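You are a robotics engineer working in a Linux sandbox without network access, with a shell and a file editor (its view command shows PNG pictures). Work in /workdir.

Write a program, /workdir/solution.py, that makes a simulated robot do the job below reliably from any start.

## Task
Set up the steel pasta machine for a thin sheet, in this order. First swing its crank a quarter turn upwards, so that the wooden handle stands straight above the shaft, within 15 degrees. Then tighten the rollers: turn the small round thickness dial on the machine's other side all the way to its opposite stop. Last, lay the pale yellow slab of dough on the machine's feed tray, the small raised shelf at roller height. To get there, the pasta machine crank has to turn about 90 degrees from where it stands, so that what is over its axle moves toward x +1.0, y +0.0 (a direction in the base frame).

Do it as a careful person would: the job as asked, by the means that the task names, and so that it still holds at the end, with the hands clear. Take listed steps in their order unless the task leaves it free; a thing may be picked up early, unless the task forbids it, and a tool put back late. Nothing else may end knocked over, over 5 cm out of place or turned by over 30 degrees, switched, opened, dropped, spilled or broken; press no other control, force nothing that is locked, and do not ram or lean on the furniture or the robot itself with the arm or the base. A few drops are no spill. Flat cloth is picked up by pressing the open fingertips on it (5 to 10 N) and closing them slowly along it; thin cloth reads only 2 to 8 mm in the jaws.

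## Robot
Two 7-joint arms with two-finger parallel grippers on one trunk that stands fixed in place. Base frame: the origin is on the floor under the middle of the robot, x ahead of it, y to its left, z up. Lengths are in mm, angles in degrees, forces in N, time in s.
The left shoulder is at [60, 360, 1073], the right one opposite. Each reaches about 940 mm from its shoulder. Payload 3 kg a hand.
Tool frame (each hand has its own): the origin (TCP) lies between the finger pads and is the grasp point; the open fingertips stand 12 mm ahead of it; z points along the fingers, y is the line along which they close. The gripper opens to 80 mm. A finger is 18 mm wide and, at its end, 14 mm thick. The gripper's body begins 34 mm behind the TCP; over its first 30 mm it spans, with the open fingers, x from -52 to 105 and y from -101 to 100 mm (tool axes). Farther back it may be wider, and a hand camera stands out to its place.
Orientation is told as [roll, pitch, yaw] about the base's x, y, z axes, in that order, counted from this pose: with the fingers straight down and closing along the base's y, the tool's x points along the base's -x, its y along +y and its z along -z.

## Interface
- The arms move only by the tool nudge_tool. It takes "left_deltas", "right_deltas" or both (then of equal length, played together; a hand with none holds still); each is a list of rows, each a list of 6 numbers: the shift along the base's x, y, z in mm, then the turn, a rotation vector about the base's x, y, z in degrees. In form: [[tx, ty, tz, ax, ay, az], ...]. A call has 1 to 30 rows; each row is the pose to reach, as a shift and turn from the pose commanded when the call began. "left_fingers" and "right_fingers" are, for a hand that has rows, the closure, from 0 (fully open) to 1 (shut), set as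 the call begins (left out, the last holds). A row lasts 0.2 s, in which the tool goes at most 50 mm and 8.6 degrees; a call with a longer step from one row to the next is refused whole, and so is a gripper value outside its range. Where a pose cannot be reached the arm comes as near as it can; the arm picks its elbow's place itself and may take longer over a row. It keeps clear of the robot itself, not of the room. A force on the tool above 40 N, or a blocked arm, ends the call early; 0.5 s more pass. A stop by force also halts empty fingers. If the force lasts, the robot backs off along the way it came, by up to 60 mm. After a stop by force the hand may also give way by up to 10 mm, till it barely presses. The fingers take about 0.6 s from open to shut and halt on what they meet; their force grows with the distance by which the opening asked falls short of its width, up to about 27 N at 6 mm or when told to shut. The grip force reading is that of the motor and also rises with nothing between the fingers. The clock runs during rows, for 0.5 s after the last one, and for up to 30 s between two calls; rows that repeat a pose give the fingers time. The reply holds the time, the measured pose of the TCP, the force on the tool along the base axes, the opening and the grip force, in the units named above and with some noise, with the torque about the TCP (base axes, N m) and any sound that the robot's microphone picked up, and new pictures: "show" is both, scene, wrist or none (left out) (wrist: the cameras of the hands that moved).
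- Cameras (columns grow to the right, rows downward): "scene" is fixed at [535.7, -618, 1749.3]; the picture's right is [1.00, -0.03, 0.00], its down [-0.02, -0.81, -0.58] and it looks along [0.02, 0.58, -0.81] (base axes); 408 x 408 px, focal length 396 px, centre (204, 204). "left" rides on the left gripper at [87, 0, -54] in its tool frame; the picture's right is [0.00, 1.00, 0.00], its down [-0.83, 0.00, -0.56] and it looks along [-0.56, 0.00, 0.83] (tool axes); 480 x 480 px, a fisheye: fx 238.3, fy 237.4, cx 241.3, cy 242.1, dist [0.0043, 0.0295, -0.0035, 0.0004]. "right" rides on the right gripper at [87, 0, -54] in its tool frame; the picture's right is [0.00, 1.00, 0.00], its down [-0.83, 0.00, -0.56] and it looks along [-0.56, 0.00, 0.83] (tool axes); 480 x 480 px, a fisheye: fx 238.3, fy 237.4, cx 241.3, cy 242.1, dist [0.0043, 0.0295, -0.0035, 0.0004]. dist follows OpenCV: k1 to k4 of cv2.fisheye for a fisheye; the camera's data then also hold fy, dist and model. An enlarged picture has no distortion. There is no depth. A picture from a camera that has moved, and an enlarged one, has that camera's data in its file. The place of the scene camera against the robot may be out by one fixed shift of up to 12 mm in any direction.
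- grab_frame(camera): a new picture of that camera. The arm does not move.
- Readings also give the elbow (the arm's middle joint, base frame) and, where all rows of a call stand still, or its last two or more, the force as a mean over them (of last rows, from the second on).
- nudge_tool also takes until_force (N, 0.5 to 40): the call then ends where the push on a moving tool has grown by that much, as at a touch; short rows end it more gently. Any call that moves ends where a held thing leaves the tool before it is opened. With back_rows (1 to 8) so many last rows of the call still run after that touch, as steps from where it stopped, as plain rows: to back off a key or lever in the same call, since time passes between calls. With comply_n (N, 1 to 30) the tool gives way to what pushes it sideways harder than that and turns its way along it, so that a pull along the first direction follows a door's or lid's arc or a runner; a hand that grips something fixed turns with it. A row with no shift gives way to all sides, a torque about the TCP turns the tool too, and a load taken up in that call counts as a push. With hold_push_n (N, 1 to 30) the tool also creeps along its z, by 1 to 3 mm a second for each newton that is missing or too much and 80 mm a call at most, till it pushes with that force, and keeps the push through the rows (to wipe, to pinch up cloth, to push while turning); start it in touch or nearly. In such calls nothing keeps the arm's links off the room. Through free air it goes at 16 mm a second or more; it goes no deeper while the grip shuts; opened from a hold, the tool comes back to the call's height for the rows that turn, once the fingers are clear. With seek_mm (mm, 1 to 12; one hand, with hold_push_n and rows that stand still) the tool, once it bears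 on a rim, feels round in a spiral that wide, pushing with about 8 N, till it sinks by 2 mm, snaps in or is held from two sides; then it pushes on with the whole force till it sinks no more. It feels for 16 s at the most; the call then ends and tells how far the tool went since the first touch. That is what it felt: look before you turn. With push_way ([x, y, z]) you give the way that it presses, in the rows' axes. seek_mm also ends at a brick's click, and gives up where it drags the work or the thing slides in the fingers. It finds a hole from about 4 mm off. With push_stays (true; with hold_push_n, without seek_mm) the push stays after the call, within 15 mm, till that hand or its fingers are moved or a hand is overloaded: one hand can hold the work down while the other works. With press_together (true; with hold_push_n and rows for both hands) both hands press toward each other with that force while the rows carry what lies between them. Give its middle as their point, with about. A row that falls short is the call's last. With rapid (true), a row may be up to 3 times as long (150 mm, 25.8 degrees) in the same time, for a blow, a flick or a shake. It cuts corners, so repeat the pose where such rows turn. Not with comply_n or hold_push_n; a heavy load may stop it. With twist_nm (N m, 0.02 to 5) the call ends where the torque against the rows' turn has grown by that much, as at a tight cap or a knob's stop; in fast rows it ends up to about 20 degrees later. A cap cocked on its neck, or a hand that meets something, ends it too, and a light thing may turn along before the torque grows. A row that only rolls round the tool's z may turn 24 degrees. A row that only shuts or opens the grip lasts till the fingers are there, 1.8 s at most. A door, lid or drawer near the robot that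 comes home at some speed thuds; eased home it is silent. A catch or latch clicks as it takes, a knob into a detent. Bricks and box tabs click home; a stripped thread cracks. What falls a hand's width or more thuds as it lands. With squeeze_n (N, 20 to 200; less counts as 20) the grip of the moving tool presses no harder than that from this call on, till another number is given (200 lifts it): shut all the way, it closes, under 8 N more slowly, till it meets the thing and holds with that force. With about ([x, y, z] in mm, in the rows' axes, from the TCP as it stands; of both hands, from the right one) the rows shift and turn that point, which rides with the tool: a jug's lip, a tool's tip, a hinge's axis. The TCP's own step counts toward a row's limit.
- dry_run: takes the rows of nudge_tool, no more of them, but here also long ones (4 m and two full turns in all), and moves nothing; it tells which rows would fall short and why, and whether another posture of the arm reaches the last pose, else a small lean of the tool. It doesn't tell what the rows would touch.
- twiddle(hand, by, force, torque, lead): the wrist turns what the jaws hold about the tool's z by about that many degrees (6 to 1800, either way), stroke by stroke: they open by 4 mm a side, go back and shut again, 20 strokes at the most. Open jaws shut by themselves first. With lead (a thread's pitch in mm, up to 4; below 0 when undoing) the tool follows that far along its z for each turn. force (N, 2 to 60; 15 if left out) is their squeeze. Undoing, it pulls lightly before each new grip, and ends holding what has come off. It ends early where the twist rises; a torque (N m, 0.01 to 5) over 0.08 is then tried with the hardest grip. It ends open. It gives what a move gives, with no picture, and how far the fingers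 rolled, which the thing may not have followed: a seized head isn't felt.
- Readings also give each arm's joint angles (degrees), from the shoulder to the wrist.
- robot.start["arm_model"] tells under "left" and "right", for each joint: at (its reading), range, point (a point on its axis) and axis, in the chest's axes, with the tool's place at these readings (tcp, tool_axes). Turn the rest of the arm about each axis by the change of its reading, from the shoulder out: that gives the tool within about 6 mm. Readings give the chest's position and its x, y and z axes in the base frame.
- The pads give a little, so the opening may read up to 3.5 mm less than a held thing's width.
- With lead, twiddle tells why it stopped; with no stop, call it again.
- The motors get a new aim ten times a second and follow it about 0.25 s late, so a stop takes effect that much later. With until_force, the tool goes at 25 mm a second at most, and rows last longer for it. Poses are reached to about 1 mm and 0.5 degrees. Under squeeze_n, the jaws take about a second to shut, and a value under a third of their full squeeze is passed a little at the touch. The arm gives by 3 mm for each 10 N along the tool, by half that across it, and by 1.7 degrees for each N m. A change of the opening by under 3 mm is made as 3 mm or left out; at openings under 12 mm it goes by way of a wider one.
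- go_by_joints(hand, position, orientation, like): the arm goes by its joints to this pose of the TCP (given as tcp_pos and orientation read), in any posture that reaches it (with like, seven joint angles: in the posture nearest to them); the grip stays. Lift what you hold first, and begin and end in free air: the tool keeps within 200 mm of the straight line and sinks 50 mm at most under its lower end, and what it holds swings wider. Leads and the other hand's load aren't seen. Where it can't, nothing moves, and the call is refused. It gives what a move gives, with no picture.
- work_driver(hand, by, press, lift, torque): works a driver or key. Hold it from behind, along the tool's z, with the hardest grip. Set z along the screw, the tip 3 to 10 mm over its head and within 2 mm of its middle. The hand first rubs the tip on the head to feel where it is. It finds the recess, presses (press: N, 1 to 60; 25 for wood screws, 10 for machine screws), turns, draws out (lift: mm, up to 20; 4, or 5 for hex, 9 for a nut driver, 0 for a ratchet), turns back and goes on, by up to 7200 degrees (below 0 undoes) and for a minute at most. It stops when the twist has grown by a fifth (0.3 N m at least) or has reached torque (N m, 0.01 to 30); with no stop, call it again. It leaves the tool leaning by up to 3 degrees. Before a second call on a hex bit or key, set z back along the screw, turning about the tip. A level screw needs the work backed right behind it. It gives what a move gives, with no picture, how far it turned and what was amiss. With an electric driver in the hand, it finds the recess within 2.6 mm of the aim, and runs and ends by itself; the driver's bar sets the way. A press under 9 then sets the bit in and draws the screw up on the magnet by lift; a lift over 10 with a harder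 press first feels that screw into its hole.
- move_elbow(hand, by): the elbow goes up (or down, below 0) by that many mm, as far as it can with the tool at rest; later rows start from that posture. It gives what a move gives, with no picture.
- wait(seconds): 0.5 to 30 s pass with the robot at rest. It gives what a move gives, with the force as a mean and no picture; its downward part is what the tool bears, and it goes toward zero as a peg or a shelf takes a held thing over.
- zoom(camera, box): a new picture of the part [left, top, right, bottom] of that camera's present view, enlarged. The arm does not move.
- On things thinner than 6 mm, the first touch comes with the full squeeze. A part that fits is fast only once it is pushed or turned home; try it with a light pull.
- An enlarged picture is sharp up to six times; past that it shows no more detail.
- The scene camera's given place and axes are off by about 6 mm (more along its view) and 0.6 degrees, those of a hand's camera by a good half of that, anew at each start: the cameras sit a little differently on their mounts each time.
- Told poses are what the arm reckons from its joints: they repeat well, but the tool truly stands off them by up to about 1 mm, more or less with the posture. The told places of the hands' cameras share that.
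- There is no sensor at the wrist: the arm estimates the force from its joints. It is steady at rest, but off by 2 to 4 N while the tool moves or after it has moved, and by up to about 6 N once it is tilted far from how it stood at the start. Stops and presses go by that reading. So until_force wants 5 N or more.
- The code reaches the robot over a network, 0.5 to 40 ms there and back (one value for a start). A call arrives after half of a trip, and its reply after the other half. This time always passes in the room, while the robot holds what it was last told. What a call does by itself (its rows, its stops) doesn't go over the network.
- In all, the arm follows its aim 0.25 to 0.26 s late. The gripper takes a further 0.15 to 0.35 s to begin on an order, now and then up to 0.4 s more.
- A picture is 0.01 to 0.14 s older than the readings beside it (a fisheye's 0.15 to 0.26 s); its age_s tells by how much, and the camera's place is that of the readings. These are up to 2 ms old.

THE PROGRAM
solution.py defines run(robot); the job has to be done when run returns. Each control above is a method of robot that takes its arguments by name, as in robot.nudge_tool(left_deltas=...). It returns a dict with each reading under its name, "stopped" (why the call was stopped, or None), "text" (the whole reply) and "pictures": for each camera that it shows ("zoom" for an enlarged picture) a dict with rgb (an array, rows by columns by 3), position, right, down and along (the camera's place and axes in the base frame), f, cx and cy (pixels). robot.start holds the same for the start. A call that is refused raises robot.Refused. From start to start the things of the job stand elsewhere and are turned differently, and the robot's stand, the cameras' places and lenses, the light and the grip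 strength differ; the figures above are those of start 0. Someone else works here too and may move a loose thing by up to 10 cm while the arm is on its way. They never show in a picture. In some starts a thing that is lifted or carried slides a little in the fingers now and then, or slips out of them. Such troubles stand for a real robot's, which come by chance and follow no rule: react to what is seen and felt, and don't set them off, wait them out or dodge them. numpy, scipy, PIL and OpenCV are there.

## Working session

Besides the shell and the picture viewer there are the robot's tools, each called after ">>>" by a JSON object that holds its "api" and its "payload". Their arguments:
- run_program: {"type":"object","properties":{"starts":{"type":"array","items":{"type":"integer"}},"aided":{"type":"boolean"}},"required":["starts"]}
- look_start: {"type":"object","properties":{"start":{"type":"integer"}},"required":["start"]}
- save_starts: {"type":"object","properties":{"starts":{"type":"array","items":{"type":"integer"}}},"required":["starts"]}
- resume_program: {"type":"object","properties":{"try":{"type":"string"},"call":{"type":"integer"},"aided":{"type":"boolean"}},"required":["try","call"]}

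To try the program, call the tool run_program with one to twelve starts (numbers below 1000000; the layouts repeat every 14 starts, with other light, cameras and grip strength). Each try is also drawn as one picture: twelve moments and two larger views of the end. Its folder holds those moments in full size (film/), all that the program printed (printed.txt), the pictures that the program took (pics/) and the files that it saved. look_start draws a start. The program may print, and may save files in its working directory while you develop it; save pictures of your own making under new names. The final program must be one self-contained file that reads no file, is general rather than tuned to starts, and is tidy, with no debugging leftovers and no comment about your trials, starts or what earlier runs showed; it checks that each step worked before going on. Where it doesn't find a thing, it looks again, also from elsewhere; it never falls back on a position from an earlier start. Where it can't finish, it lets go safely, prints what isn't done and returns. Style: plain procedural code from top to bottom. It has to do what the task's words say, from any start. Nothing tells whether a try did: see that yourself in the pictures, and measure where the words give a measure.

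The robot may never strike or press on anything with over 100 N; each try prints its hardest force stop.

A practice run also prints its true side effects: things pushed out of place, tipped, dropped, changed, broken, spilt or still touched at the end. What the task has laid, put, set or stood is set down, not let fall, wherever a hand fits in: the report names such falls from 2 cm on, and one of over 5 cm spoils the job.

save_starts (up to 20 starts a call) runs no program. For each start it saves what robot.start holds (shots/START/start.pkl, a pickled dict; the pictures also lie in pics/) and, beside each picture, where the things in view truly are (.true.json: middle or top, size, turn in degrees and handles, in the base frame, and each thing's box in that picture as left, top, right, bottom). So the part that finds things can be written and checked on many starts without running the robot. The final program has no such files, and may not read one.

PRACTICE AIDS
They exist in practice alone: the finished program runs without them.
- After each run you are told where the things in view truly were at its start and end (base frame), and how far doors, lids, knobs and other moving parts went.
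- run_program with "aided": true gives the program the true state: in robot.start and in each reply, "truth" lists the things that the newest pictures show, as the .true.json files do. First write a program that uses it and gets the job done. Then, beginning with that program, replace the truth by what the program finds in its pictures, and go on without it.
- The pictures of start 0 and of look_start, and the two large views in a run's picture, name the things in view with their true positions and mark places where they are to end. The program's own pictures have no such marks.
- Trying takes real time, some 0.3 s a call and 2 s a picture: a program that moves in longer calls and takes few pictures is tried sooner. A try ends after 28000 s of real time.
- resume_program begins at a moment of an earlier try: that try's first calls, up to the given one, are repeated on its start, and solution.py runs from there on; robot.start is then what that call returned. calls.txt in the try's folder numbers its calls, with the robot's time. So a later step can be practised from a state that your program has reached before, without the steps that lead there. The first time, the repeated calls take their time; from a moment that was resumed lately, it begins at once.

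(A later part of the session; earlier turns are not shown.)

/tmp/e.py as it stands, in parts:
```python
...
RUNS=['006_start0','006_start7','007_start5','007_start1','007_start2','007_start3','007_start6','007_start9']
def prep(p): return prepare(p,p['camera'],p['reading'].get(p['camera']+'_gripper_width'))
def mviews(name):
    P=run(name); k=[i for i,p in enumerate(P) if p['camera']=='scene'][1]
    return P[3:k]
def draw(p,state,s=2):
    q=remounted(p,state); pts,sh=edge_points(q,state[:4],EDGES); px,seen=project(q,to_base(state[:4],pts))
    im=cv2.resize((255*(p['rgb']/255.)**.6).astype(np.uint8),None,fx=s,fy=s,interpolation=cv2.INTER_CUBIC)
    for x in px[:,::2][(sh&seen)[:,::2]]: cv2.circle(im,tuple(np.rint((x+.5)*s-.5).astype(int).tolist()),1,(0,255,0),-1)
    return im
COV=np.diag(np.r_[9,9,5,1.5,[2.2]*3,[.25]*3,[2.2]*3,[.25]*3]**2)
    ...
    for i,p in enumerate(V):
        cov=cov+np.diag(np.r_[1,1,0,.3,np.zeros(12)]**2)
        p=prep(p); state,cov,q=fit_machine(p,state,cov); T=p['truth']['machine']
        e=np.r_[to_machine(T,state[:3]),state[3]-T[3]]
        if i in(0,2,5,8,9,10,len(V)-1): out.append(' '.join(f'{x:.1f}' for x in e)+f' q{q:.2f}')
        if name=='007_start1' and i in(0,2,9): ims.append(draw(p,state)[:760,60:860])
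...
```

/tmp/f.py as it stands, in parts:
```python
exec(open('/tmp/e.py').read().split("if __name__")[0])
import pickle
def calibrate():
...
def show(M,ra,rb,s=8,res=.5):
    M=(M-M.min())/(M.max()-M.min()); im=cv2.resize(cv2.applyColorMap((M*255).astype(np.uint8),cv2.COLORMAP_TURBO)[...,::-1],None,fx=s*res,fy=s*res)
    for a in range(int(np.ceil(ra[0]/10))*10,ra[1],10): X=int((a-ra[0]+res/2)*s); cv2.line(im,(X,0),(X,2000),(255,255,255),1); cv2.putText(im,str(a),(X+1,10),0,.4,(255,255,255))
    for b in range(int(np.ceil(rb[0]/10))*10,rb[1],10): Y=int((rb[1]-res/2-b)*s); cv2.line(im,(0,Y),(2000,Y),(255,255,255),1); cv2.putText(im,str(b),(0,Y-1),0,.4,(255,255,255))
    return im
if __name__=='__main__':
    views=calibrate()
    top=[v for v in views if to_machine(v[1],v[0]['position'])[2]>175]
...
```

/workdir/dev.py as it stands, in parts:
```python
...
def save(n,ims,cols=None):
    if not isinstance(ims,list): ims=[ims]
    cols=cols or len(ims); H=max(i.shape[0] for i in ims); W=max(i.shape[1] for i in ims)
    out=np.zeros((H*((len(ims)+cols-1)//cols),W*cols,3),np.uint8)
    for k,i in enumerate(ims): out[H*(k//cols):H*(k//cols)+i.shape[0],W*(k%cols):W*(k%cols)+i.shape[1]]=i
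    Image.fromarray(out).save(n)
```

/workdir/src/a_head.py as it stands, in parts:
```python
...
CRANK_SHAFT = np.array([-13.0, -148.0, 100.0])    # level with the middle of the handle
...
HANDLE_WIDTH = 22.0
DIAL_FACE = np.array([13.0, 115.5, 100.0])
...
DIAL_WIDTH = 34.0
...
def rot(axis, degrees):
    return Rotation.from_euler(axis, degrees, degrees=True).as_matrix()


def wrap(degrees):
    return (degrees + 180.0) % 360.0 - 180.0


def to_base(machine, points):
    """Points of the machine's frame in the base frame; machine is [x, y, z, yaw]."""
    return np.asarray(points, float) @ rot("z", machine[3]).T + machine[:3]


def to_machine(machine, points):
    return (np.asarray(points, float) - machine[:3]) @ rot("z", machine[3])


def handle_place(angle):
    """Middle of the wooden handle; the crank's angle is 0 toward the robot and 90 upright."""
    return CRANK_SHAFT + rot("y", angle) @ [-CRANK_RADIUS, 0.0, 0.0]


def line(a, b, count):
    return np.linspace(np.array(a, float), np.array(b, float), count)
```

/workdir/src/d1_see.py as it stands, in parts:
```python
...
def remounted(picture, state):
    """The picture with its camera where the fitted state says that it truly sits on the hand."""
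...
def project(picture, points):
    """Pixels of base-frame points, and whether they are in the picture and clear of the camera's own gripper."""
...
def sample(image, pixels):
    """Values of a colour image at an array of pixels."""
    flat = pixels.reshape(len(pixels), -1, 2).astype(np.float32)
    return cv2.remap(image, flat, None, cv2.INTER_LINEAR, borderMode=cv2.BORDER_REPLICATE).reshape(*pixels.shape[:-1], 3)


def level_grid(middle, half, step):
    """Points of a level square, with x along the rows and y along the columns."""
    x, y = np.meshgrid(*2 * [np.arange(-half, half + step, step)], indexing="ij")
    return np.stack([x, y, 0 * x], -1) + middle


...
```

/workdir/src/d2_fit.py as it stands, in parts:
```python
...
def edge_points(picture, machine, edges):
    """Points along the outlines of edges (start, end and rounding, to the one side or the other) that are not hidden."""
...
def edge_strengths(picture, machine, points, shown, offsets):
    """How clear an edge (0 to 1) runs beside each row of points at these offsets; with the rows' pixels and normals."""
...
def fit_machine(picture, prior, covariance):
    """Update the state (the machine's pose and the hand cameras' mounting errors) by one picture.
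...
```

View /workdir/v/m1.png

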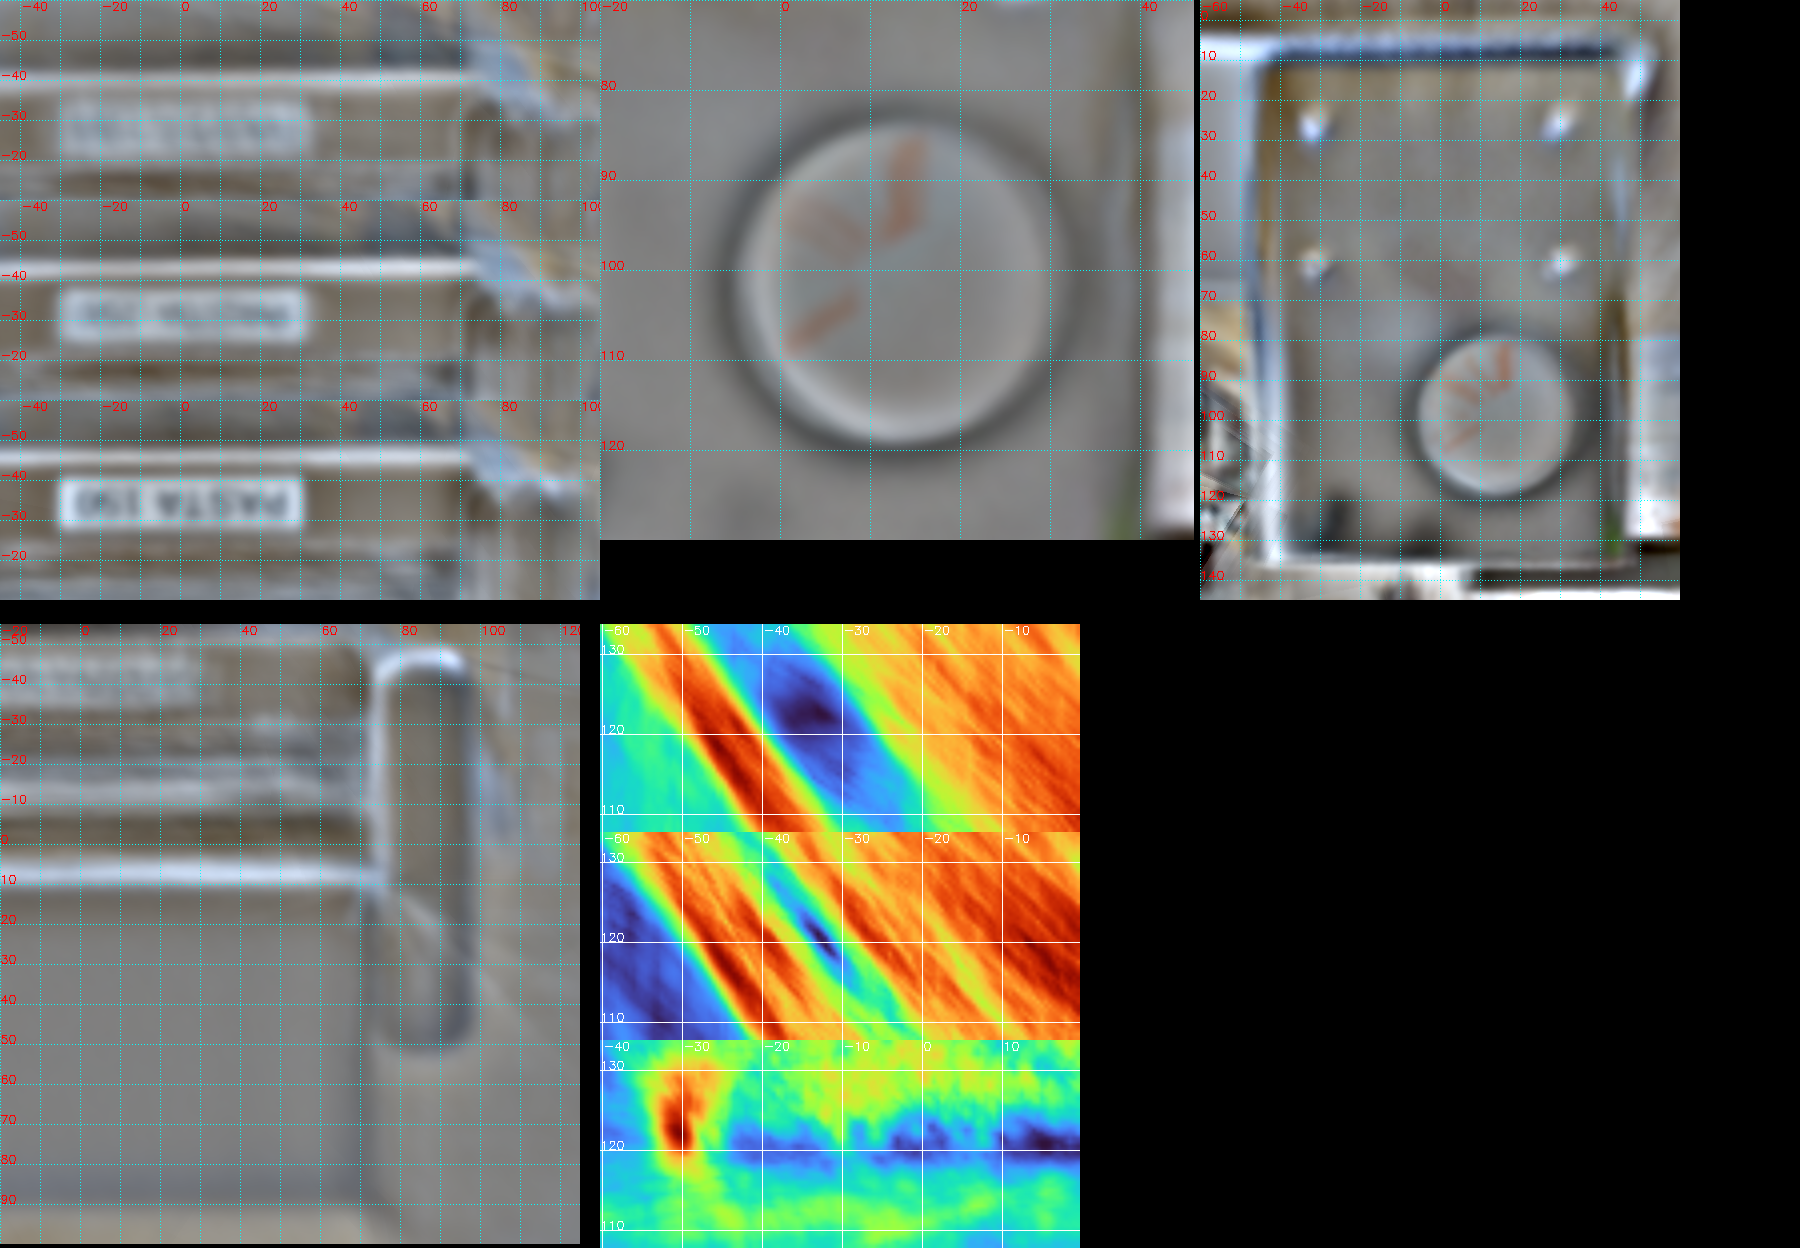

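```bash
cd /workdir && cat > src/a3_model.py <<'E'


def pieces(start, end, rounding=0.0):
    """An edge cut into short pieces, each a row of start, end and the radius that it is rounded by."""
    points = line(start, end, int(np.linalg.norm(np.subtract(end, start)) / 32) + 2)
    return [[*a, *b, radius] for a, b in zip(points, points[1:]) for radius in {rounding, -rounding}]


def machine_edges():
    edges = pieces((-205.5, -86, 7.5), (-205.5, 86, 7.5))
    for u, half, z in ((-47, 72, 121), (-40.5, 28, 122), (-27.5, 28, 122), (9, 72, 132), (90, 72, 132)):
        edges += pieces((u, -half, z), (u, half, z))
    for s in (-1, 1):
        for front, back, v, z in ((-191, 38, 100, 7), (-40, 40, 75.5, 136), (-40, 40, 97, 135.5), (50, 88, 74, 146),
                                  (-40, -28, 30, 122)):
            edges += pieces((front, v * s, z), (back, v * s, z))
        for u in (-1, 1):
            edges += pieces((48 * u, 80 * s, 136), (48 * u, 92 * s, 136))
            edges += pieces((39 * u, 86 * s, 14), (39 * u, 86 * s, 130), 10)
    rim = [DIAL_FACE + rot("y", angle) @ [DIAL_WIDTH / 2, 0, 0] for angle in range(0, 361, 30)]
    for a, b in zip(rim, rim[1:]):
        edges += pieces(a, b)
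    return np.array(edges)


EDGES = machine_edges()
SOLIDS = np.array([[[-204, -99, 0], [51, 99, 6]], [[-46, -75, 116], [-22, 75, 120]], [[10, -75, 124], [89, 75, 131]],
                   [[-26, -75, 88], [26, 75, 112]], [[-44, 77, 0], [44, 96, 134]], [[-44, -96, 0], [44, -77, 134]],
                   [[-47, 82, 0], [47, 90, 134]], [[-47, -90, 0], [47, -82, 134]], [[1, 97, 88], [25, 114, 112]]])
E
sed -i 's/^COV=.*/COV=np.diag(np.r_[9,9,5,1.5,[2,2,4,.3,.3,.3]*2]**2)/' /tmp/e.py; python /tmp/e.py
cat > /tmp/h.py <<'E'
exec(open('/tmp/f.py').read().split("if __name__=='__main__':\n    views")[0].replace("exec(open('/tmp/e.py').read().split(\"if __name__\")[0])","exec(open('/tmp/e.py').read().split('if __name__')[0])"))
views=calibrate()
G={}
off=np.arange(-6,6.1,.25)
for p,m in views:
    pts,sh=edge_points(p,m,EDGES); st,px,n,us=edge_strengths(p,m,pts,sh,off)
    J=np.stack([((project(p,to_base(m,pts+.1*np.eye(3)[k]))[0]-px)*n).sum(2).mean(1)/.1 for k in range(3)],1)
    pk=st*(st>=ndimage.maximum_filter1d(st,3))*np.exp(-.5*(off/3)**2)
    for i in np.nonzero(us)[0]:
        e=EDGES[i]; way=np.abs(e[3:6]-e[:3]).argmax()
        key='dial' if e[1]==DIAL_FACE[1] else tuple('*' if k==way else float(e[k]) for k in range(3))
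        G.setdefault(key,[]).append((*J[i],off[pk[i].argmax()],pk[i].max()))
for k,a in G.items():
    a=np.array(a); W=a[:,4]; d=np.linalg.solve((a[:,:3].T*W)@a[:,:3]+3*np.eye(3),(a[:,:3].T*W)@a[:,3])
    print(k,len(a),np.round(d,1),round(W.mean(),2),round(np.sqrt(np.average((a[:,3]-a[:,:3]@d)**2,weights=W)),1))
E
python /tmp/h.py
```

```text
start0 1.0 -1.2 -0.8 -0.0 q0.39 | 1.6 0.7 -0.6 -0.5 q0.33 | 1.4 0.4 -0.5 -0.4 q0.32 | 1.9 3.2 -1.1 -0.0 q0.29 | 2.0 1.4 -0.9 0.1 q0.31 | 1.5 1.0 -0.8 0.3 q0.46 | 1.2 0.4 -0.8 0.4 q0.40 [ 2.7 -0.4  2.5] [ 0.9  0.8 -0.9]
start7 2.8 -1.0 -0.4 0.1 q0.37 | 1.6 -2.0 -0.6 0.1 q0.38 | 1.6 -2.1 -0.8 -0.2 q0.35 | 0.6 -3.3 0.1 0.0 q0.27 | 1.9 -3.4 0.2 -0.2 q0.46 | 1.9 -1.7 0.3 -0.3 q0.43 | 2.1 1.2 0.6 0.0 q0.44 [-0.8 -0.3 -0.7] [0. 0. 0.]
start5 5.7 -0.7 -3.7 0.1 q0.35 | 2.8 -0.0 1.1 -0.2 q0.35 | 3.0 -0.6 1.2 -0.6 q0.31 | 1.3 1.1 -1.2 -0.2 q0.27 | 1.5 1.5 -1.4 -0.4 q0.42 | 2.2 0.6 -1.5 -0.5 q0.41 | 0.9 0.2 -1.6 -0.6 q0.43 [0. 0. 0.] [-0.  -3.1 -2.4]
start1 0.3 6.1 -2.9 0.4 q0.42 | 1.4 0.4 -1.4 0.2 q0.40 | 0.8 2.5 -1.1 0.2 q0.41 | -1.3 -0.1 -0.4 0.6 q0.26 | 0.2 1.3 -0.4 0.1 q0.39 | 0.4 0.9 -0.3 0.1 q0.39 | 0.6 2.3 -0.1 0.1 q0.39 [-3.   0.5 -4.1] [0. 0. 0.]
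start2 2.3 1.7 -5.3 0.0 q0.34 | 1.2 1.6 -1.3 -0.2 q0.33 | 1.2 1.5 -1.0 0.2 q0.37 | 1.1 2.1 -0.6 0.6 q0.30 | 1.3 2.2 -0.6 0.6 q0.42 | 0.8 2.8 -0.6 0.5 q0.43 | 0.8 2.5 -0.6 0.1 q0.41 [-0.3  0.8 -8.2] [0. 0. 0.]
start3 6.1 -7.9 0.6 -0.3 q0.42 | 2.9 -4.4 2.0 -0.6 q0.38 | 2.4 -3.6 2.1 -0.7 q0.37 | -3.1 -1.9 0.2 -0.2 q0.25 | -2.5 -0.7 0.4 -0.2 q0.42 | -2.3 0.6 0.5 -0.3 q0.44 | -2.5 1.5 0.6 -0.2 q0.44 [-0.7 -1.3 -3.2] [ 2.4 -1.2 -0.4]
start6 -0.1 -1.1 -5.1 0.4 q0.42 | 0.1 -0.3 -2.5 0.1 q0.40 | -0.9 2.5 -2.4 -0.6 q0.36 | 0.8 2.4 -2.2 -0.0 q0.31 | 0.4 1.3 -2.0 0.0 q0.44 | 0.5 1.3 -1.9 -0.1 q0.44 | -0.2 1.1 -1.9 -0.4 q0.46 [ 0.8 -0.1 -9. ] [ 1.7 -0.3 -0.1]
start9 2.2 0.2 -1.2 0.0 q0.40 | 2.3 0.8 -0.4 -0.3 q0.35 | 0.9 1.8 -0.1 -0.1 q0.42 | 2.5 -2.0 0.6 0.2 q0.40 | 2.6 0.9 -0.4 0.4 q0.28 | 2.4 0.9 -0.0 0.6 q0.41 | 3.6 1.2 0.4 0.3 q0.44 [1.  0.1 0.6] [0. 0. 0.]
006_start0 [ 2.3 -0.6  1.3 -0.  -0.1  0.2  1.3  1.  -2.  -0.4 -0.2 -0. ]
006_start7 [-3.  -0.8 -0.1 -0.5 -0.7  0.   0.   0.   0.   0.   0.   0. ]
007_start5 [ 0.   0.   0.   0.   0.   0.   1.4 -1.8 -4.2 -0.1 -0.1 -0.6]
007_start1 [-3.7  1.1 -3.9  0.   0.3  0.2  0.   0.   0.   0.   0.   0. ]
007_start2 [-0.4  3.1 -8.3 -0.1  0.1 -0.1  0.   0.   0.   0.   0.   0. ]
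007_start3 [ 1.5 -1.3 -1.6  0.2  0.4  0.1  3.2 -0.  -0.3 -0.5 -0.5  0.1]
007_start6 [ 1.9  2.3 -9.7  0.1  0.1 -0.2  0.7  0.8 -1.1  0.4 -0.4  0.1]
007_start9 [-0.8  0.6  0.8 -0.5 -0.1  0.6  0.   0.   0.   0.   0.   0. ]
(-205.5, '*', 7.5) 416 [ 0.5 -0.   0.4] 0.71 0.9
(-47.0, '*', 121.0) 346 [ 0.7 -0.  -0.6] 0.73 1.0
(-40.5, '*', 122.0) 146 [ 0.1  0.  -0.6] 0.72 1.0
(-27.5, '*', 122.0) 142 [ 0.1 -0.  -0.2] 0.71 1.1
(9.0, '*', 132.0) 341 [-0.3 -0.   0.4] 0.73 1.1
(90.0, '*', 132.0) 347 [ 1.  -0.   0.3] 0.54 0.9
('*', -100.0, 7.0) 500 [-0.   0.1 -0.1] 0.69 0.9
('*', -75.5, 136.0) 211 [ 0.   0.5 -0.4] 0.63 1.2
('*', -97.0, 135.5) 213 [ 0.   0.5 -0.5] 0.64 1.2
('*', -74.0, 146.0) 149 [ 0.   1.1 -0.6] 0.58 1.4
('*', -30.0, 122.0) 71 [-0.  -0.3 -0.4] 0.71 1.0
(-48.0, '*', 136.0) 111 [0.2 0.  0.2] 0.74 1.1
(-39.0, -86.0, '*') 185 [-0.3  0.2  0. ] 0.58 1.3
(48.0, '*', 136.0) 117 [-0.1 -0.  -0. ] 0.62 1.0
('*', 100.0, 7.0) 522 [-0.  -0.2 -0.3] 0.68 1.0
('*', 75.5, 136.0) 247 [-0. -0. -0.] 0.66 1.3
('*', 97.0, 135.5) 240 [-0.  -0.3  0.1] 0.69 1.0
('*', 30.0, 122.0) 73 [-0.   0.4 -0.1] 0.74 0.6
(-39.0, 86.0, '*') 301 [-0.4 -0.6 -0. ] 0.66 1.2
dial 495 [ 0.1 -0.   0.5] 0.49 2.1
('*', 74.0, 146.0) 147 [ 0.  -0.8 -0.6] 0.62 1.0
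(39.0, -86.0, '*') 30 [ 0.3 -0.1 -0. ] 0.57 1.3
(39.0, 86.0, '*') 112 [ 0.2  0.5 -0. ] 0.59 1.4
```

```bash
cd /workdir && sed -i 's/pieces((-205.5, -86, 7.5), (-205.5, 86, 7.5))/pieces((-205, -86, 7.5), (-205, 86, 7.5))/; s/((-47, 72, 121), (-40.5, 28, 122), (-27.5, 28, 122), (9, 72, 132), (90, 72, 132))/((-46.5, 72, 120.5), (-40.5, 28, 121.5), (-27.5, 28, 121.5), (8.5, 72, 132), (91, 72, 132))/; s/(-40, 40, 75.5, 136), (-40, 40, 97, 135.5), (50, 88, 74, 146)/(-40, 40, 75, 136), (-40, 40, 96.5, 135.5), (50, 88, 73, 145.5)/; s/(-40, -28, 30, 122)/(-40, -28, 30.5, 121.5)/' src/a3_model.py
python - <<'E'
s=open('/tmp/e.py').read()
s=s.replace("        cov=cov+np.diag(np.r_[1,1,0,.3,np.zeros(12)]**2)\n","        if i and prep(p)['opening']<60 and prep(V[i-1])['opening']<60: cov=cov+np.diag(np.r_[1.5,1.5,0,.4,np.zeros(12)]**2)\n")
s=s.replace("e=np.r_[to_machine(T,state[:3]),state[3]-T[3]]","e=np.r_[to_machine(T,to_base(state[:4],DIAL_FACE if i>5 else CRANK_SHAFT))-(DIAL_FACE if i>5 else CRANK_SHAFT),state[3]-T[3]]").replace("(0,2,5,8,9,10,len(V)-1)","(3,5,9,10,len(V)-1)")
open('/tmp/e.py','w').write(s)
E
python /tmp/e.py
```

```text
start0 -0.1 1.0 -0.6 -0.4 q0.40 | 0.1 0.9 -0.3 -0.3 q0.32 | 0.9 0.9 -0.2 0.0 q0.38 | 0.8 -0.7 -0.2 0.2 q0.46 | 0.6 -0.7 -0.3 -0.1 q0.43 [ 2.3 -1.9  3.4] [ 1.2  1.  -0.9]
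start7 1.2 -1.8 -0.2 -0.1 q0.43 | -0.6 -2.0 -0.5 -0.6 q0.37 | 2.2 -2.0 -0.2 -0.4 q0.47 | 2.3 -1.0 -0.1 -0.4 q0.44 | 1.8 0.4 0.0 0.2 q0.43 [-1.  -0.7  0.7] [0. 0. 0.]
start5 1.4 -0.1 0.9 -0.6 q0.30 | 1.6 0.2 0.9 -0.6 q0.31 | 2.7 0.7 -1.5 -0.3 q0.42 | 3.4 0.5 -1.6 -0.4 q0.42 | 2.2 0.3 -1.7 -0.6 q0.43 [0. 0. 0.] [ 0.6 -3.2 -2. ]
start1 1.0 0.6 0.9 0.4 q0.47 | 0.1 2.0 0.8 0.3 q0.41 | -0.1 1.7 -0.6 0.4 q0.38 | -0.3 0.5 -0.5 0.4 q0.39 | -0.0 1.7 -0.4 0.5 q0.38 [-3.9  0.7 -3. ] [0. 0. 0.]
start2 -1.1 1.7 -0.6 -0.1 q0.24 | 0.2 1.4 -0.6 0.2 q0.38 | -0.5 1.4 -1.3 0.4 q0.42 | -0.6 2.3 -1.4 0.5 q0.44 | 0.3 2.2 -1.3 0.3 q0.41 [-1.1  0.7 -7.8] [0. 0. 0.]
start3 1.4 -3.9 1.6 -0.5 q0.35 | 0.9 -2.8 1.5 -0.5 q0.37 | 0.2 -1.0 -0.3 -0.0 q0.29 | -0.7 -1.9 -0.1 0.0 q0.36 | -1.5 -2.2 0.2 0.1 q0.38 [ 1.5 -0.2 -0.1] [ 2.  -1.6  0.3]
start6 0.6 0.3 -2.7 0.4 q0.34 | -2.2 3.3 -2.7 -0.6 q0.36 | 0.2 0.9 -1.6 -0.3 q0.42 | 0.2 0.1 -1.5 -0.3 q0.43 | -0.1 -0.2 -1.3 -0.3 q0.45 [ 0.   1.4 -7.8] [1.  0.1 0.1]
start9 2.4 1.0 0.3 0.2 q0.33 | 1.3 1.0 0.4 -0.0 q0.42 | 1.3 0.1 -0.3 0.4 q0.28 | 1.2 0.2 -0.2 0.4 q0.42 | 1.4 1.1 0.1 0.5 q0.44 [0.5 0.3 2. ] [0. 0. 0.]
```

```bash
cd /workdir && cat > src/d3_parts.py <<'E'


def redness(picture, machine, points):
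    """How much more red than green the picture is at points of the machine, and whether they are in view."""
    pixels, seen = project(picture, to_base(machine, points))
    return sample(picture["log"], pixels) @ [1, -1, 0], seen


def handle_scores(picture, machine, angles):
    """For each crank angle, how well the picture shows a reddish handle there with its arm (about 0 to 1)."""
    edges = []
    for angle in angles:
        middle = handle_place(angle)
        edges.append([[*middle + [0, a, 0], *middle + [0, a + 20, 0], side * HANDLE_WIDTH / 2] for side in (-1, 1) for a in (-19, 2)]
                     + [[*(0.7 * CRANK_SHAFT + 0.3 * middle) + [0, 28, 0], *(0.2 * CRANK_SHAFT + 0.8 * middle) + [0, 28, 0], side * 4] for side in (-1, 1)])
    edges = np.reshape(edges, (-1, 7))
    points, shown = edge_points(picture, machine, edges)
    offsets = np.arange(-3, 3.1, 0.5)
    strength, _, _, usable = edge_strengths(picture, machine, points, shown, offsets)
    strength = (strength * np.exp(-0.5 * (offsets / 3) ** 2)).max(1).reshape(len(angles), 6)
    inside, outside = (redness(picture, machine, edge_points(picture, machine, edges * [1, 1, 1, 1, 1, 1, scale])[0])[0]
                       .mean(1).reshape(len(angles), 6)[:, :4] for scale in (0.55, 1.5))
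    colour = np.clip((inside - outside) / 0.15, -1, 1) * usable.reshape(-1, 6)[:, :4]
    return 0.6 * strength.mean(1) + 0.4 * colour.mean(1)


def mark_angle(picture, machine):
    """Where the dial's red mark points (0 down, 90 toward the robot, 180 up), and how much it stands out."""
    angles = np.arange(-90, 270)
    points = DIAL_FACE + np.array([np.outer(np.arange(7, 15.1), rot("y", angle) @ [0, 0, -1]) for angle in angles])
    red, seen = redness(picture, machine, points)
    red = ndimage.gaussian_filter1d(red.mean(1), 6, mode="wrap")
    return angles[red.argmax()], seen.all() * (red.max() - np.median(red))
E
cat > /tmp/i.py <<'E'
exec(open('/tmp/e.py').read().split('if __name__')[0]); exec(open('src/d3_parts.py').read())
for name in RUNS:
    V=[prep(p) for p in mviews(name)]; state=np.r_[V[0]['truth']['machine']+[5,-5,0,1],np.zeros(12)]; cov=COV.copy(); o1=[];o2=[]
    A=np.arange(-180,180)
    for i,p in enumerate(V):
        if i and p['opening']<60 and V[i-1]['opening']<60: cov=cov+np.diag(np.r_[1.5,1.5,0,.4,np.zeros(12)]**2)
        state,cov,q=fit_machine(p,state,cov); r=remounted(p,state); T=p['truth']
        if p['opening']<60 and to_machine(state[:4],r['position'])[1]>200:
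            a,c=mark_angle(r,state[:4]); o2.append(f"{a-T['dial']:+.0f}/{c:.2f}")
        elif i<9:
            s=handle_scores(r,state[:4],A); k=s.argmax(); o1.append(f"{wrap(A[k]-T['crank']):+.0f}/{s[k]:.2f}/{s[np.abs(wrap(A-A[k]))>20].max():.2f}"+('R' if p['opening']<60 else ''))
    print(name[4:],*o1,'||',*o2)
E
python /tmp/i.py
```

```text
start0 -3/0.70/0.64 -3/0.84/0.82 +0/0.41/0.35 +1/0.66/0.48R -1/0.84/0.34R +2/0.80/0.52R -35/0.31/0.30 +1/0.64/0.43 -109/0.21/0.17 || -7/0.36 -7/0.40 -2/0.37 +6/0.35 +7/0.40
start7 -2/0.86/0.70 -1/0.85/0.68 +0/0.87/0.62 -1/0.82/0.68R -2/0.79/0.73R +0/0.84/0.67R -124/0.39/0.38 +6/0.80/0.37 -88/0.32/0.22 || -1/0.37 +4/0.35 +7/0.33 +3/0.34 +2/0.34 +1/0.35 -2/0.36 -2/0.36
start5 -1/0.76/0.66 -1/0.85/0.84 +0/0.73/0.60 -9/0.68/0.43R +2/0.60/0.33R +0/0.65/0.26R -33/0.34/0.25 -110/0.31/0.22 -120/0.24/0.13 || -4/0.34 -2/0.32 +5/0.30 +4/0.31 +4/0.35 -2/0.35 -4/0.35 +1/0.36
start1 -1/0.74/0.64 -6/0.83/0.71 -5/0.81/0.55 -1/0.82/0.70R +0/0.77/0.45R +0/0.79/0.48R +2/0.41/0.29 +2/0.81/0.32 -109/0.17/0.15 || -7/0.33 +6/0.34 +6/0.35 +0/0.36 +2/0.37
start2 -2/0.66/0.63 -2/0.70/0.62 +1/0.69/0.39 +2/0.70/0.46R +1/0.67/0.45R +1/0.74/0.45R +4/0.37/0.31 +2/0.70/0.31 -108/0.21/0.14 || -7/0.30 +0/0.29 +4/0.29 +3/0.32 +4/0.31
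start3 -3/0.83/0.68 -1/0.85/0.82 +0/0.76/0.45 +1/0.68/0.42R +3/0.59/0.37R +0/0.69/0.36R -0/0.39/0.31 +4/0.81/0.35 -124/0.21/0.14 || +11/0.23 +16/0.32 +10/0.34 +0/0.32 -3/0.34
start6 -2/0.86/0.71 -3/0.87/0.85 +0/0.61/0.42 +0/0.81/0.51R +2/0.73/0.38R +5/0.72/0.38R +3/0.47/0.35 +5/0.84/0.36 -89/0.31/0.25 || +2/0.27 +5/0.26 +8/0.27 +8/0.29 +2/0.31 +0/0.32 -1/0.32
start9 -3/0.79/0.66 -1/0.82/0.73 -1/0.81/0.44 +0/0.75/0.47R -1/0.69/0.50R +2/0.78/0.58R +1/0.75/0.48R -28/0.39/0.27 +3/0.67/0.29 || +3/0.36 +9/0.36 +7/0.40 +4/0.38 -1/0.41 -1/0.40 +2/0.39
```

```bash
cd /workdir && python - <<'E'
s=open('src/d3_parts.py').read()
s=s[:s.index("def mark_angle")]+'''def mark_angle(picture, machine):
    """Where the dial's red mark points (0 down, 90 toward the robot, 180 up), or None if it does not show."""
    flat = level_grid([0, 0, 0], 19, 0.5)[..., :2]
    red, seen = redness(picture, machine, DIAL_FACE - flat @ [[0, 0, 1], [1, 0, 0]])
    radius = np.linalg.norm(flat, axis=2)
    red = ndimage.gaussian_filter(red - np.median(red[radius < 14]), 1.5) * (radius < 19)
    peak = np.unravel_index((red * (radius < 14)).argmax(), red.shape)
    if red[peak] < 0.1 or not seen[radius < 17].all():
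        return None
    blobs = ndimage.label(red > 0.45 * red[peak])[0]
    mark = flat[blobs == blobs[peak]]
    spreads, ways = np.linalg.eigh(np.cov(mark.T))
    way = ways[:, 1] * np.sign(ways[:, 1] @ mark.mean(0))
    if not 2 * spreads[0] < spreads[1] < 30 or np.linalg.norm(mark.mean(0) - 10.5 * way) > 6:
        return None
    global CEN; CEN=mark.mean(0) - 10.5 * way
    return 90 + wrap(np.degrees(np.arctan2(way[1], way[0])) - 90)
'''
open('src/d3_parts.py','w').write(s)
s=open('/tmp/i.py').read()
s=s.replace('''a,c=mark_angle(r,state[:4]); o2.append(f"{a-T['dial']:+.0f}/{c:.2f}")''','''a=mark_angle(r,state[:4]); o2.append('None' if a is None else f"{a-T['dial']:+.0f}({CEN[0]:.1f},{CEN[1]:.1f})")
            if name[4:] in('start3','start9') and len(o2)<4: ims.append(draw(p,state,3)[280:950,330:1000])''').replace("print(name[4:],*o1,'||',*o2)","print(name[4:],*o2)").replace("for name in RUNS","ims=[]\nfor name in RUNS")+"save('v/m1.png',[cv2.resize(i,(500,500),interpolation=cv2.INTER_AREA) for i in ims],3)\n"
open('/tmp/i.py','w').write(s)
E
python /tmp/i.py
```

```text
start0 +0(-1.7,-1.2) +2(1.4,-0.8) +0(1.4,-1.1) +0(2.1,-0.9) +1(-0.1,-1.2)
start7 +0(-1.2,-0.0) -0(-1.4,0.3) -0(-1.6,0.1) -1(-0.8,-0.6) +0(-0.2,-0.3) -1(0.1,-0.5) +0(0.3,0.3) +1(0.6,0.6)
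start5 -1(-1.1,-0.6) -1(-1.7,-0.9) +0(-1.8,-1.2) -1(-1.1,-1.3) +0(-0.7,-0.2) -0(-0.2,0.4) -1(0.3,0.6) -2(0.2,-0.6)
start1 +1(-2.0,-1.2) +0(-1.7,-0.9) +0(-0.5,-1.2) -0(0.1,-0.1) -0(-0.2,-0.6)
start2 +0(-1.5,-1.3) -0(-0.7,-1.3) +0(0.2,-1.4) -0(0.2,-0.6) +1(0.7,-0.7)
start3 -1(-4.2,2.0) +1(-3.1,-0.0) -1(-2.4,-0.3) +0(-2.2,-0.0) +0(-1.8,0.5)
start6 +1(-2.6,0.1) -1(-2.1,-0.4) -1(-2.0,-0.9) -2(-1.5,-0.9) -1(-0.2,-0.4) -0(-0.2,-0.1) +0(-0.3,0.3)
start9 -0(-2.2,0.5) -1(-2.3,0.2) -0(-1.2,0.4) -1(-0.9,-0.2) -1(-0.5,0.2) +0(0.0,0.1) +1(-0.5,-0.1)
```

View /workdir/v/m1.png

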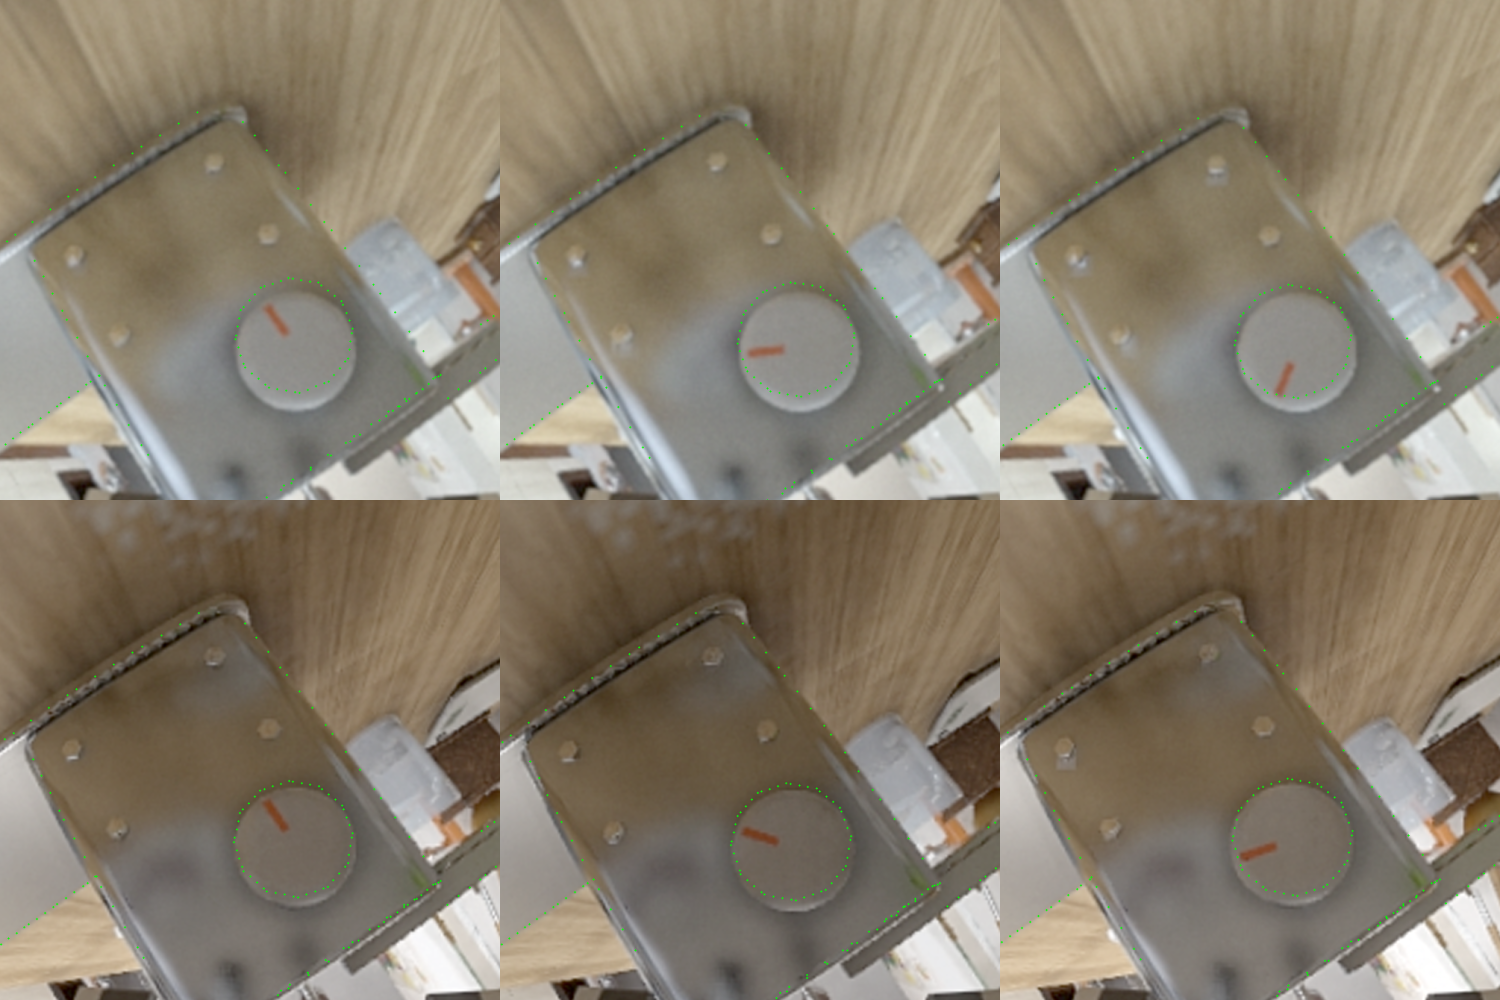

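```bash
cd /workdir; ls; ls src; wc -l src/*; cat src/a_head.py src/a2_model.py src/a3_model.py src/b_move.py
```

```text
data.py
dev.py
exp1.py
mont.py
pics
runs
shots
solution.py
src
start0
v
a2_model.py
a3_model.py
a_head.py
b_move.py
c_plan.py
d1_see.py
d2_fit.py
d3_parts.py
d_stub.py
e_steps.py
    3 src/a2_model.py
   29 src/a3_model.py
   59 src/a_head.py
   56 src/b_move.py
  177 src/c_plan.py
   98 src/d1_see.py
   66 src/d2_fit.py
   43 src/d3_parts.py
   38 src/d_stub.py
  124 src/e_steps.py
  693 total
"""Set up the pasta machine: crank upright, thickness dial to its other stop, dough on the feed tray.

Places on the machine are given in its own frame, in mm: the origin lies on the counter under the
gap between the rollers, u points toward the feed tray, v toward the dial and z up.
"""
import itertools

import cv2
import numpy as np
from scipy import ndimage
from scipy.spatial.transform import Rotation

HANDS = ("left", "right")
DOWN = np.diag([-1.0, 1.0, -1.0])      # tool axes at orientation [0, 0, 0]
PARK = {"left": np.array([370.0, 300.0, 1240.0]), "right": np.array([370.0, -320.0, 1240.0])}
COUNTER_HEIGHTS = (880, 840, 920, 800, 960, 760)

CRANK_SHAFT = np.array([-13.0, -148.0, 100.0])    # level with the middle of the handle
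CRANK_RADIUS = 70.0
HANDLE_WIDTH = 22.0
DIAL_FACE = np.array([13.0, 115.5, 100.0])
DIAL_GRIP = np.array([13.0, 117.0, 100.0])
DIAL_WIDTH = 34.0
TRAY = np.array([48.5, 0.0, 132.0])
DOUGH_SIZE = np.array([85.0, 60.0, 16.0])
REGRIP_OPENING = 52.0


class Failed(Exception):
    """A step cannot be finished."""


# ---------------------------------------------------------------- geometry

def rot(axis, degrees):
    return Rotation.from_euler(axis, degrees, degrees=True).as_matrix()


def wrap(degrees):
    return (degrees + 180.0) % 360.0 - 180.0


def to_base(machine, points):
    """Points of the machine's frame in the base frame; machine is [x, y, z, yaw]."""
    return np.asarray(points, float) @ rot("z", machine[3]).T + machine[:3]


def to_machine(machine, points):
    return (np.asarray(points, float) - machine[:3]) @ rot("z", machine[3])


def handle_place(angle):
    """Middle of the wooden handle; the crank's angle is 0 toward the robot and 90 upright."""
    return CRANK_SHAFT + rot("y", angle) @ [-CRANK_RADIUS, 0.0, 0.0]


def line(a, b, count):
    return np.linspace(np.array(a, float), np.array(b, float), count)

LEVEL_EDGES = [((-205, -88, 8), (-205, 88, 8))] + [((u, -75, 134), (u, 75, 134)) for u in (-48, -27, 9, 90)] + [
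    edge for s in (-1, 1) for edge in (((-192, 100 * s, 8), (-55, 100 * s, 8)), ((-42, 97 * s, 134), (42, 97 * s, 134)),
                                       ((-42, 75 * s, 134), (90, 75 * s, 134)))]


def pieces(start, end, rounding=0.0):
    """An edge cut into short pieces, each a row of start, end and the radius that it is rounded by."""
    points = line(start, end, int(np.linalg.norm(np.subtract(end, start)) / 32) + 2)
    return [[*a, *b, radius] for a, b in zip(points, points[1:]) for radius in {rounding, -rounding}]


def machine_edges():
    edges = pieces((-205, -86, 7.5), (-205, 86, 7.5))
    for u, half, z in ((-46.5, 72, 120.5), (-40.5, 28, 121.5), (-27.5, 28, 121.5), (8.5, 72, 132), (91, 72, 132)):
        edges += pieces((u, -half, z), (u, half, z))
    for s in (-1, 1):
        for front, back, v, z in ((-191, 38, 100, 7), (-40, 40, 75, 136), (-40, 40, 96.5, 135.5), (50, 88, 73, 145.5),
                                  (-40, -28, 30.5, 121.5)):
            edges += pieces((front, v * s, z), (back, v * s, z))
        for u in (-1, 1):
            edges += pieces((48 * u, 80 * s, 136), (48 * u, 92 * s, 136))
            edges += pieces((39 * u, 86 * s, 14), (39 * u, 86 * s, 130), 10)
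    rim = [DIAL_FACE + rot("y", angle) @ [DIAL_WIDTH / 2, 0, 0] for angle in range(0, 361, 30)]
    for a, b in zip(rim, rim[1:]):
        edges += pieces(a, b)
    return np.array(edges)


EDGES = machine_edges()
SOLIDS = np.array([[[-204, -99, 0], [51, 99, 6]], [[-46, -75, 116], [-22, 75, 120]], [[10, -75, 124], [89, 75, 131]],
                   [[-26, -75, 88], [26, 75, 112]], [[-44, 77, 0], [44, 96, 134]], [[-44, -96, 0], [44, -77, 134]],
                   [[-47, 82, 0], [47, 90, 134]], [[-47, -90, 0], [47, -82, 134]], [[1, 97, 88], [25, 114, 112]]])


# ---------------------------------------------------------------- moving

def tool_pose(world, hand):
    reading = world["reading"]
    turn = Rotation.from_euler("xyz", reading[hand + "_orientation"], degrees=True).as_matrix()
    return np.array(reading[hand + "_tcp_pos"]), turn @ DOWN


def difference(start, end):
    """Shift and rotation vector (degrees) from one pose to another."""
    return end[0] - start[0], Rotation.from_matrix(end[1] @ start[1].T).as_rotvec(degrees=True)


def nudge(world, hand, rows, **options):
    """Play rows, hold the last one a moment, and return why the call was stopped, if it was."""
    rows = np.vstack([rows, rows[-1]]).tolist()
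    world["reading"] = world["robot"].nudge_tool(**{hand + "_deltas": rows}, **options)
    return world["reading"]["stopped"]


def move(world, hand, *targets, step=35, **options):
    """Go to each pose in a straight line, by at most step mm a row."""
    for target in targets:
        for _ in range(4):
            shift, turn = difference(tool_pose(world, hand), target)
            count = int(max(np.linalg.norm(shift) / step, np.linalg.norm(turn) / 6)) + 1
            stopped = nudge(world, hand, np.outer(np.arange(1, count + 1)[:28] / count, np.r_[shift, turn]), **options)
            if stopped:
                raise Failed(stopped)
            shift, turn = difference(tool_pose(world, hand), target)
            if np.linalg.norm(shift) < 3 and np.linalg.norm(turn) < 2:
                break
        else:
            raise Failed(f"the {hand} hand does not get to its pose")


def set_opening(world, hand, opening, **options):
    """Open or close the fingers of a hand at rest; returns the width that they reach."""
    nudge(world, hand, np.zeros((5, 6)), **{hand + "_fingers": 1 - opening / 80}, **options)
    return world["reading"][hand + "_gripper_width"]


def park(world, hand):
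    place, axes = tool_pose(world, hand)
    move(world, hand, (np.r_[place[:2], max(place[2], PARK[hand][2])], axes), (PARK[hand], DOWN))


def withdraw(world):
    """Let go, draw the working hand back along its fingers, and take it out the way it came."""
    hand, way_out = world.pop("way_out", (None, []))
    if hand:
        set_opening(world, hand, max(REGRIP_OPENING, world["reading"][hand + "_gripper_width"]))
        move(world, hand, *way_out)
        set_opening(world, hand, 80)
```

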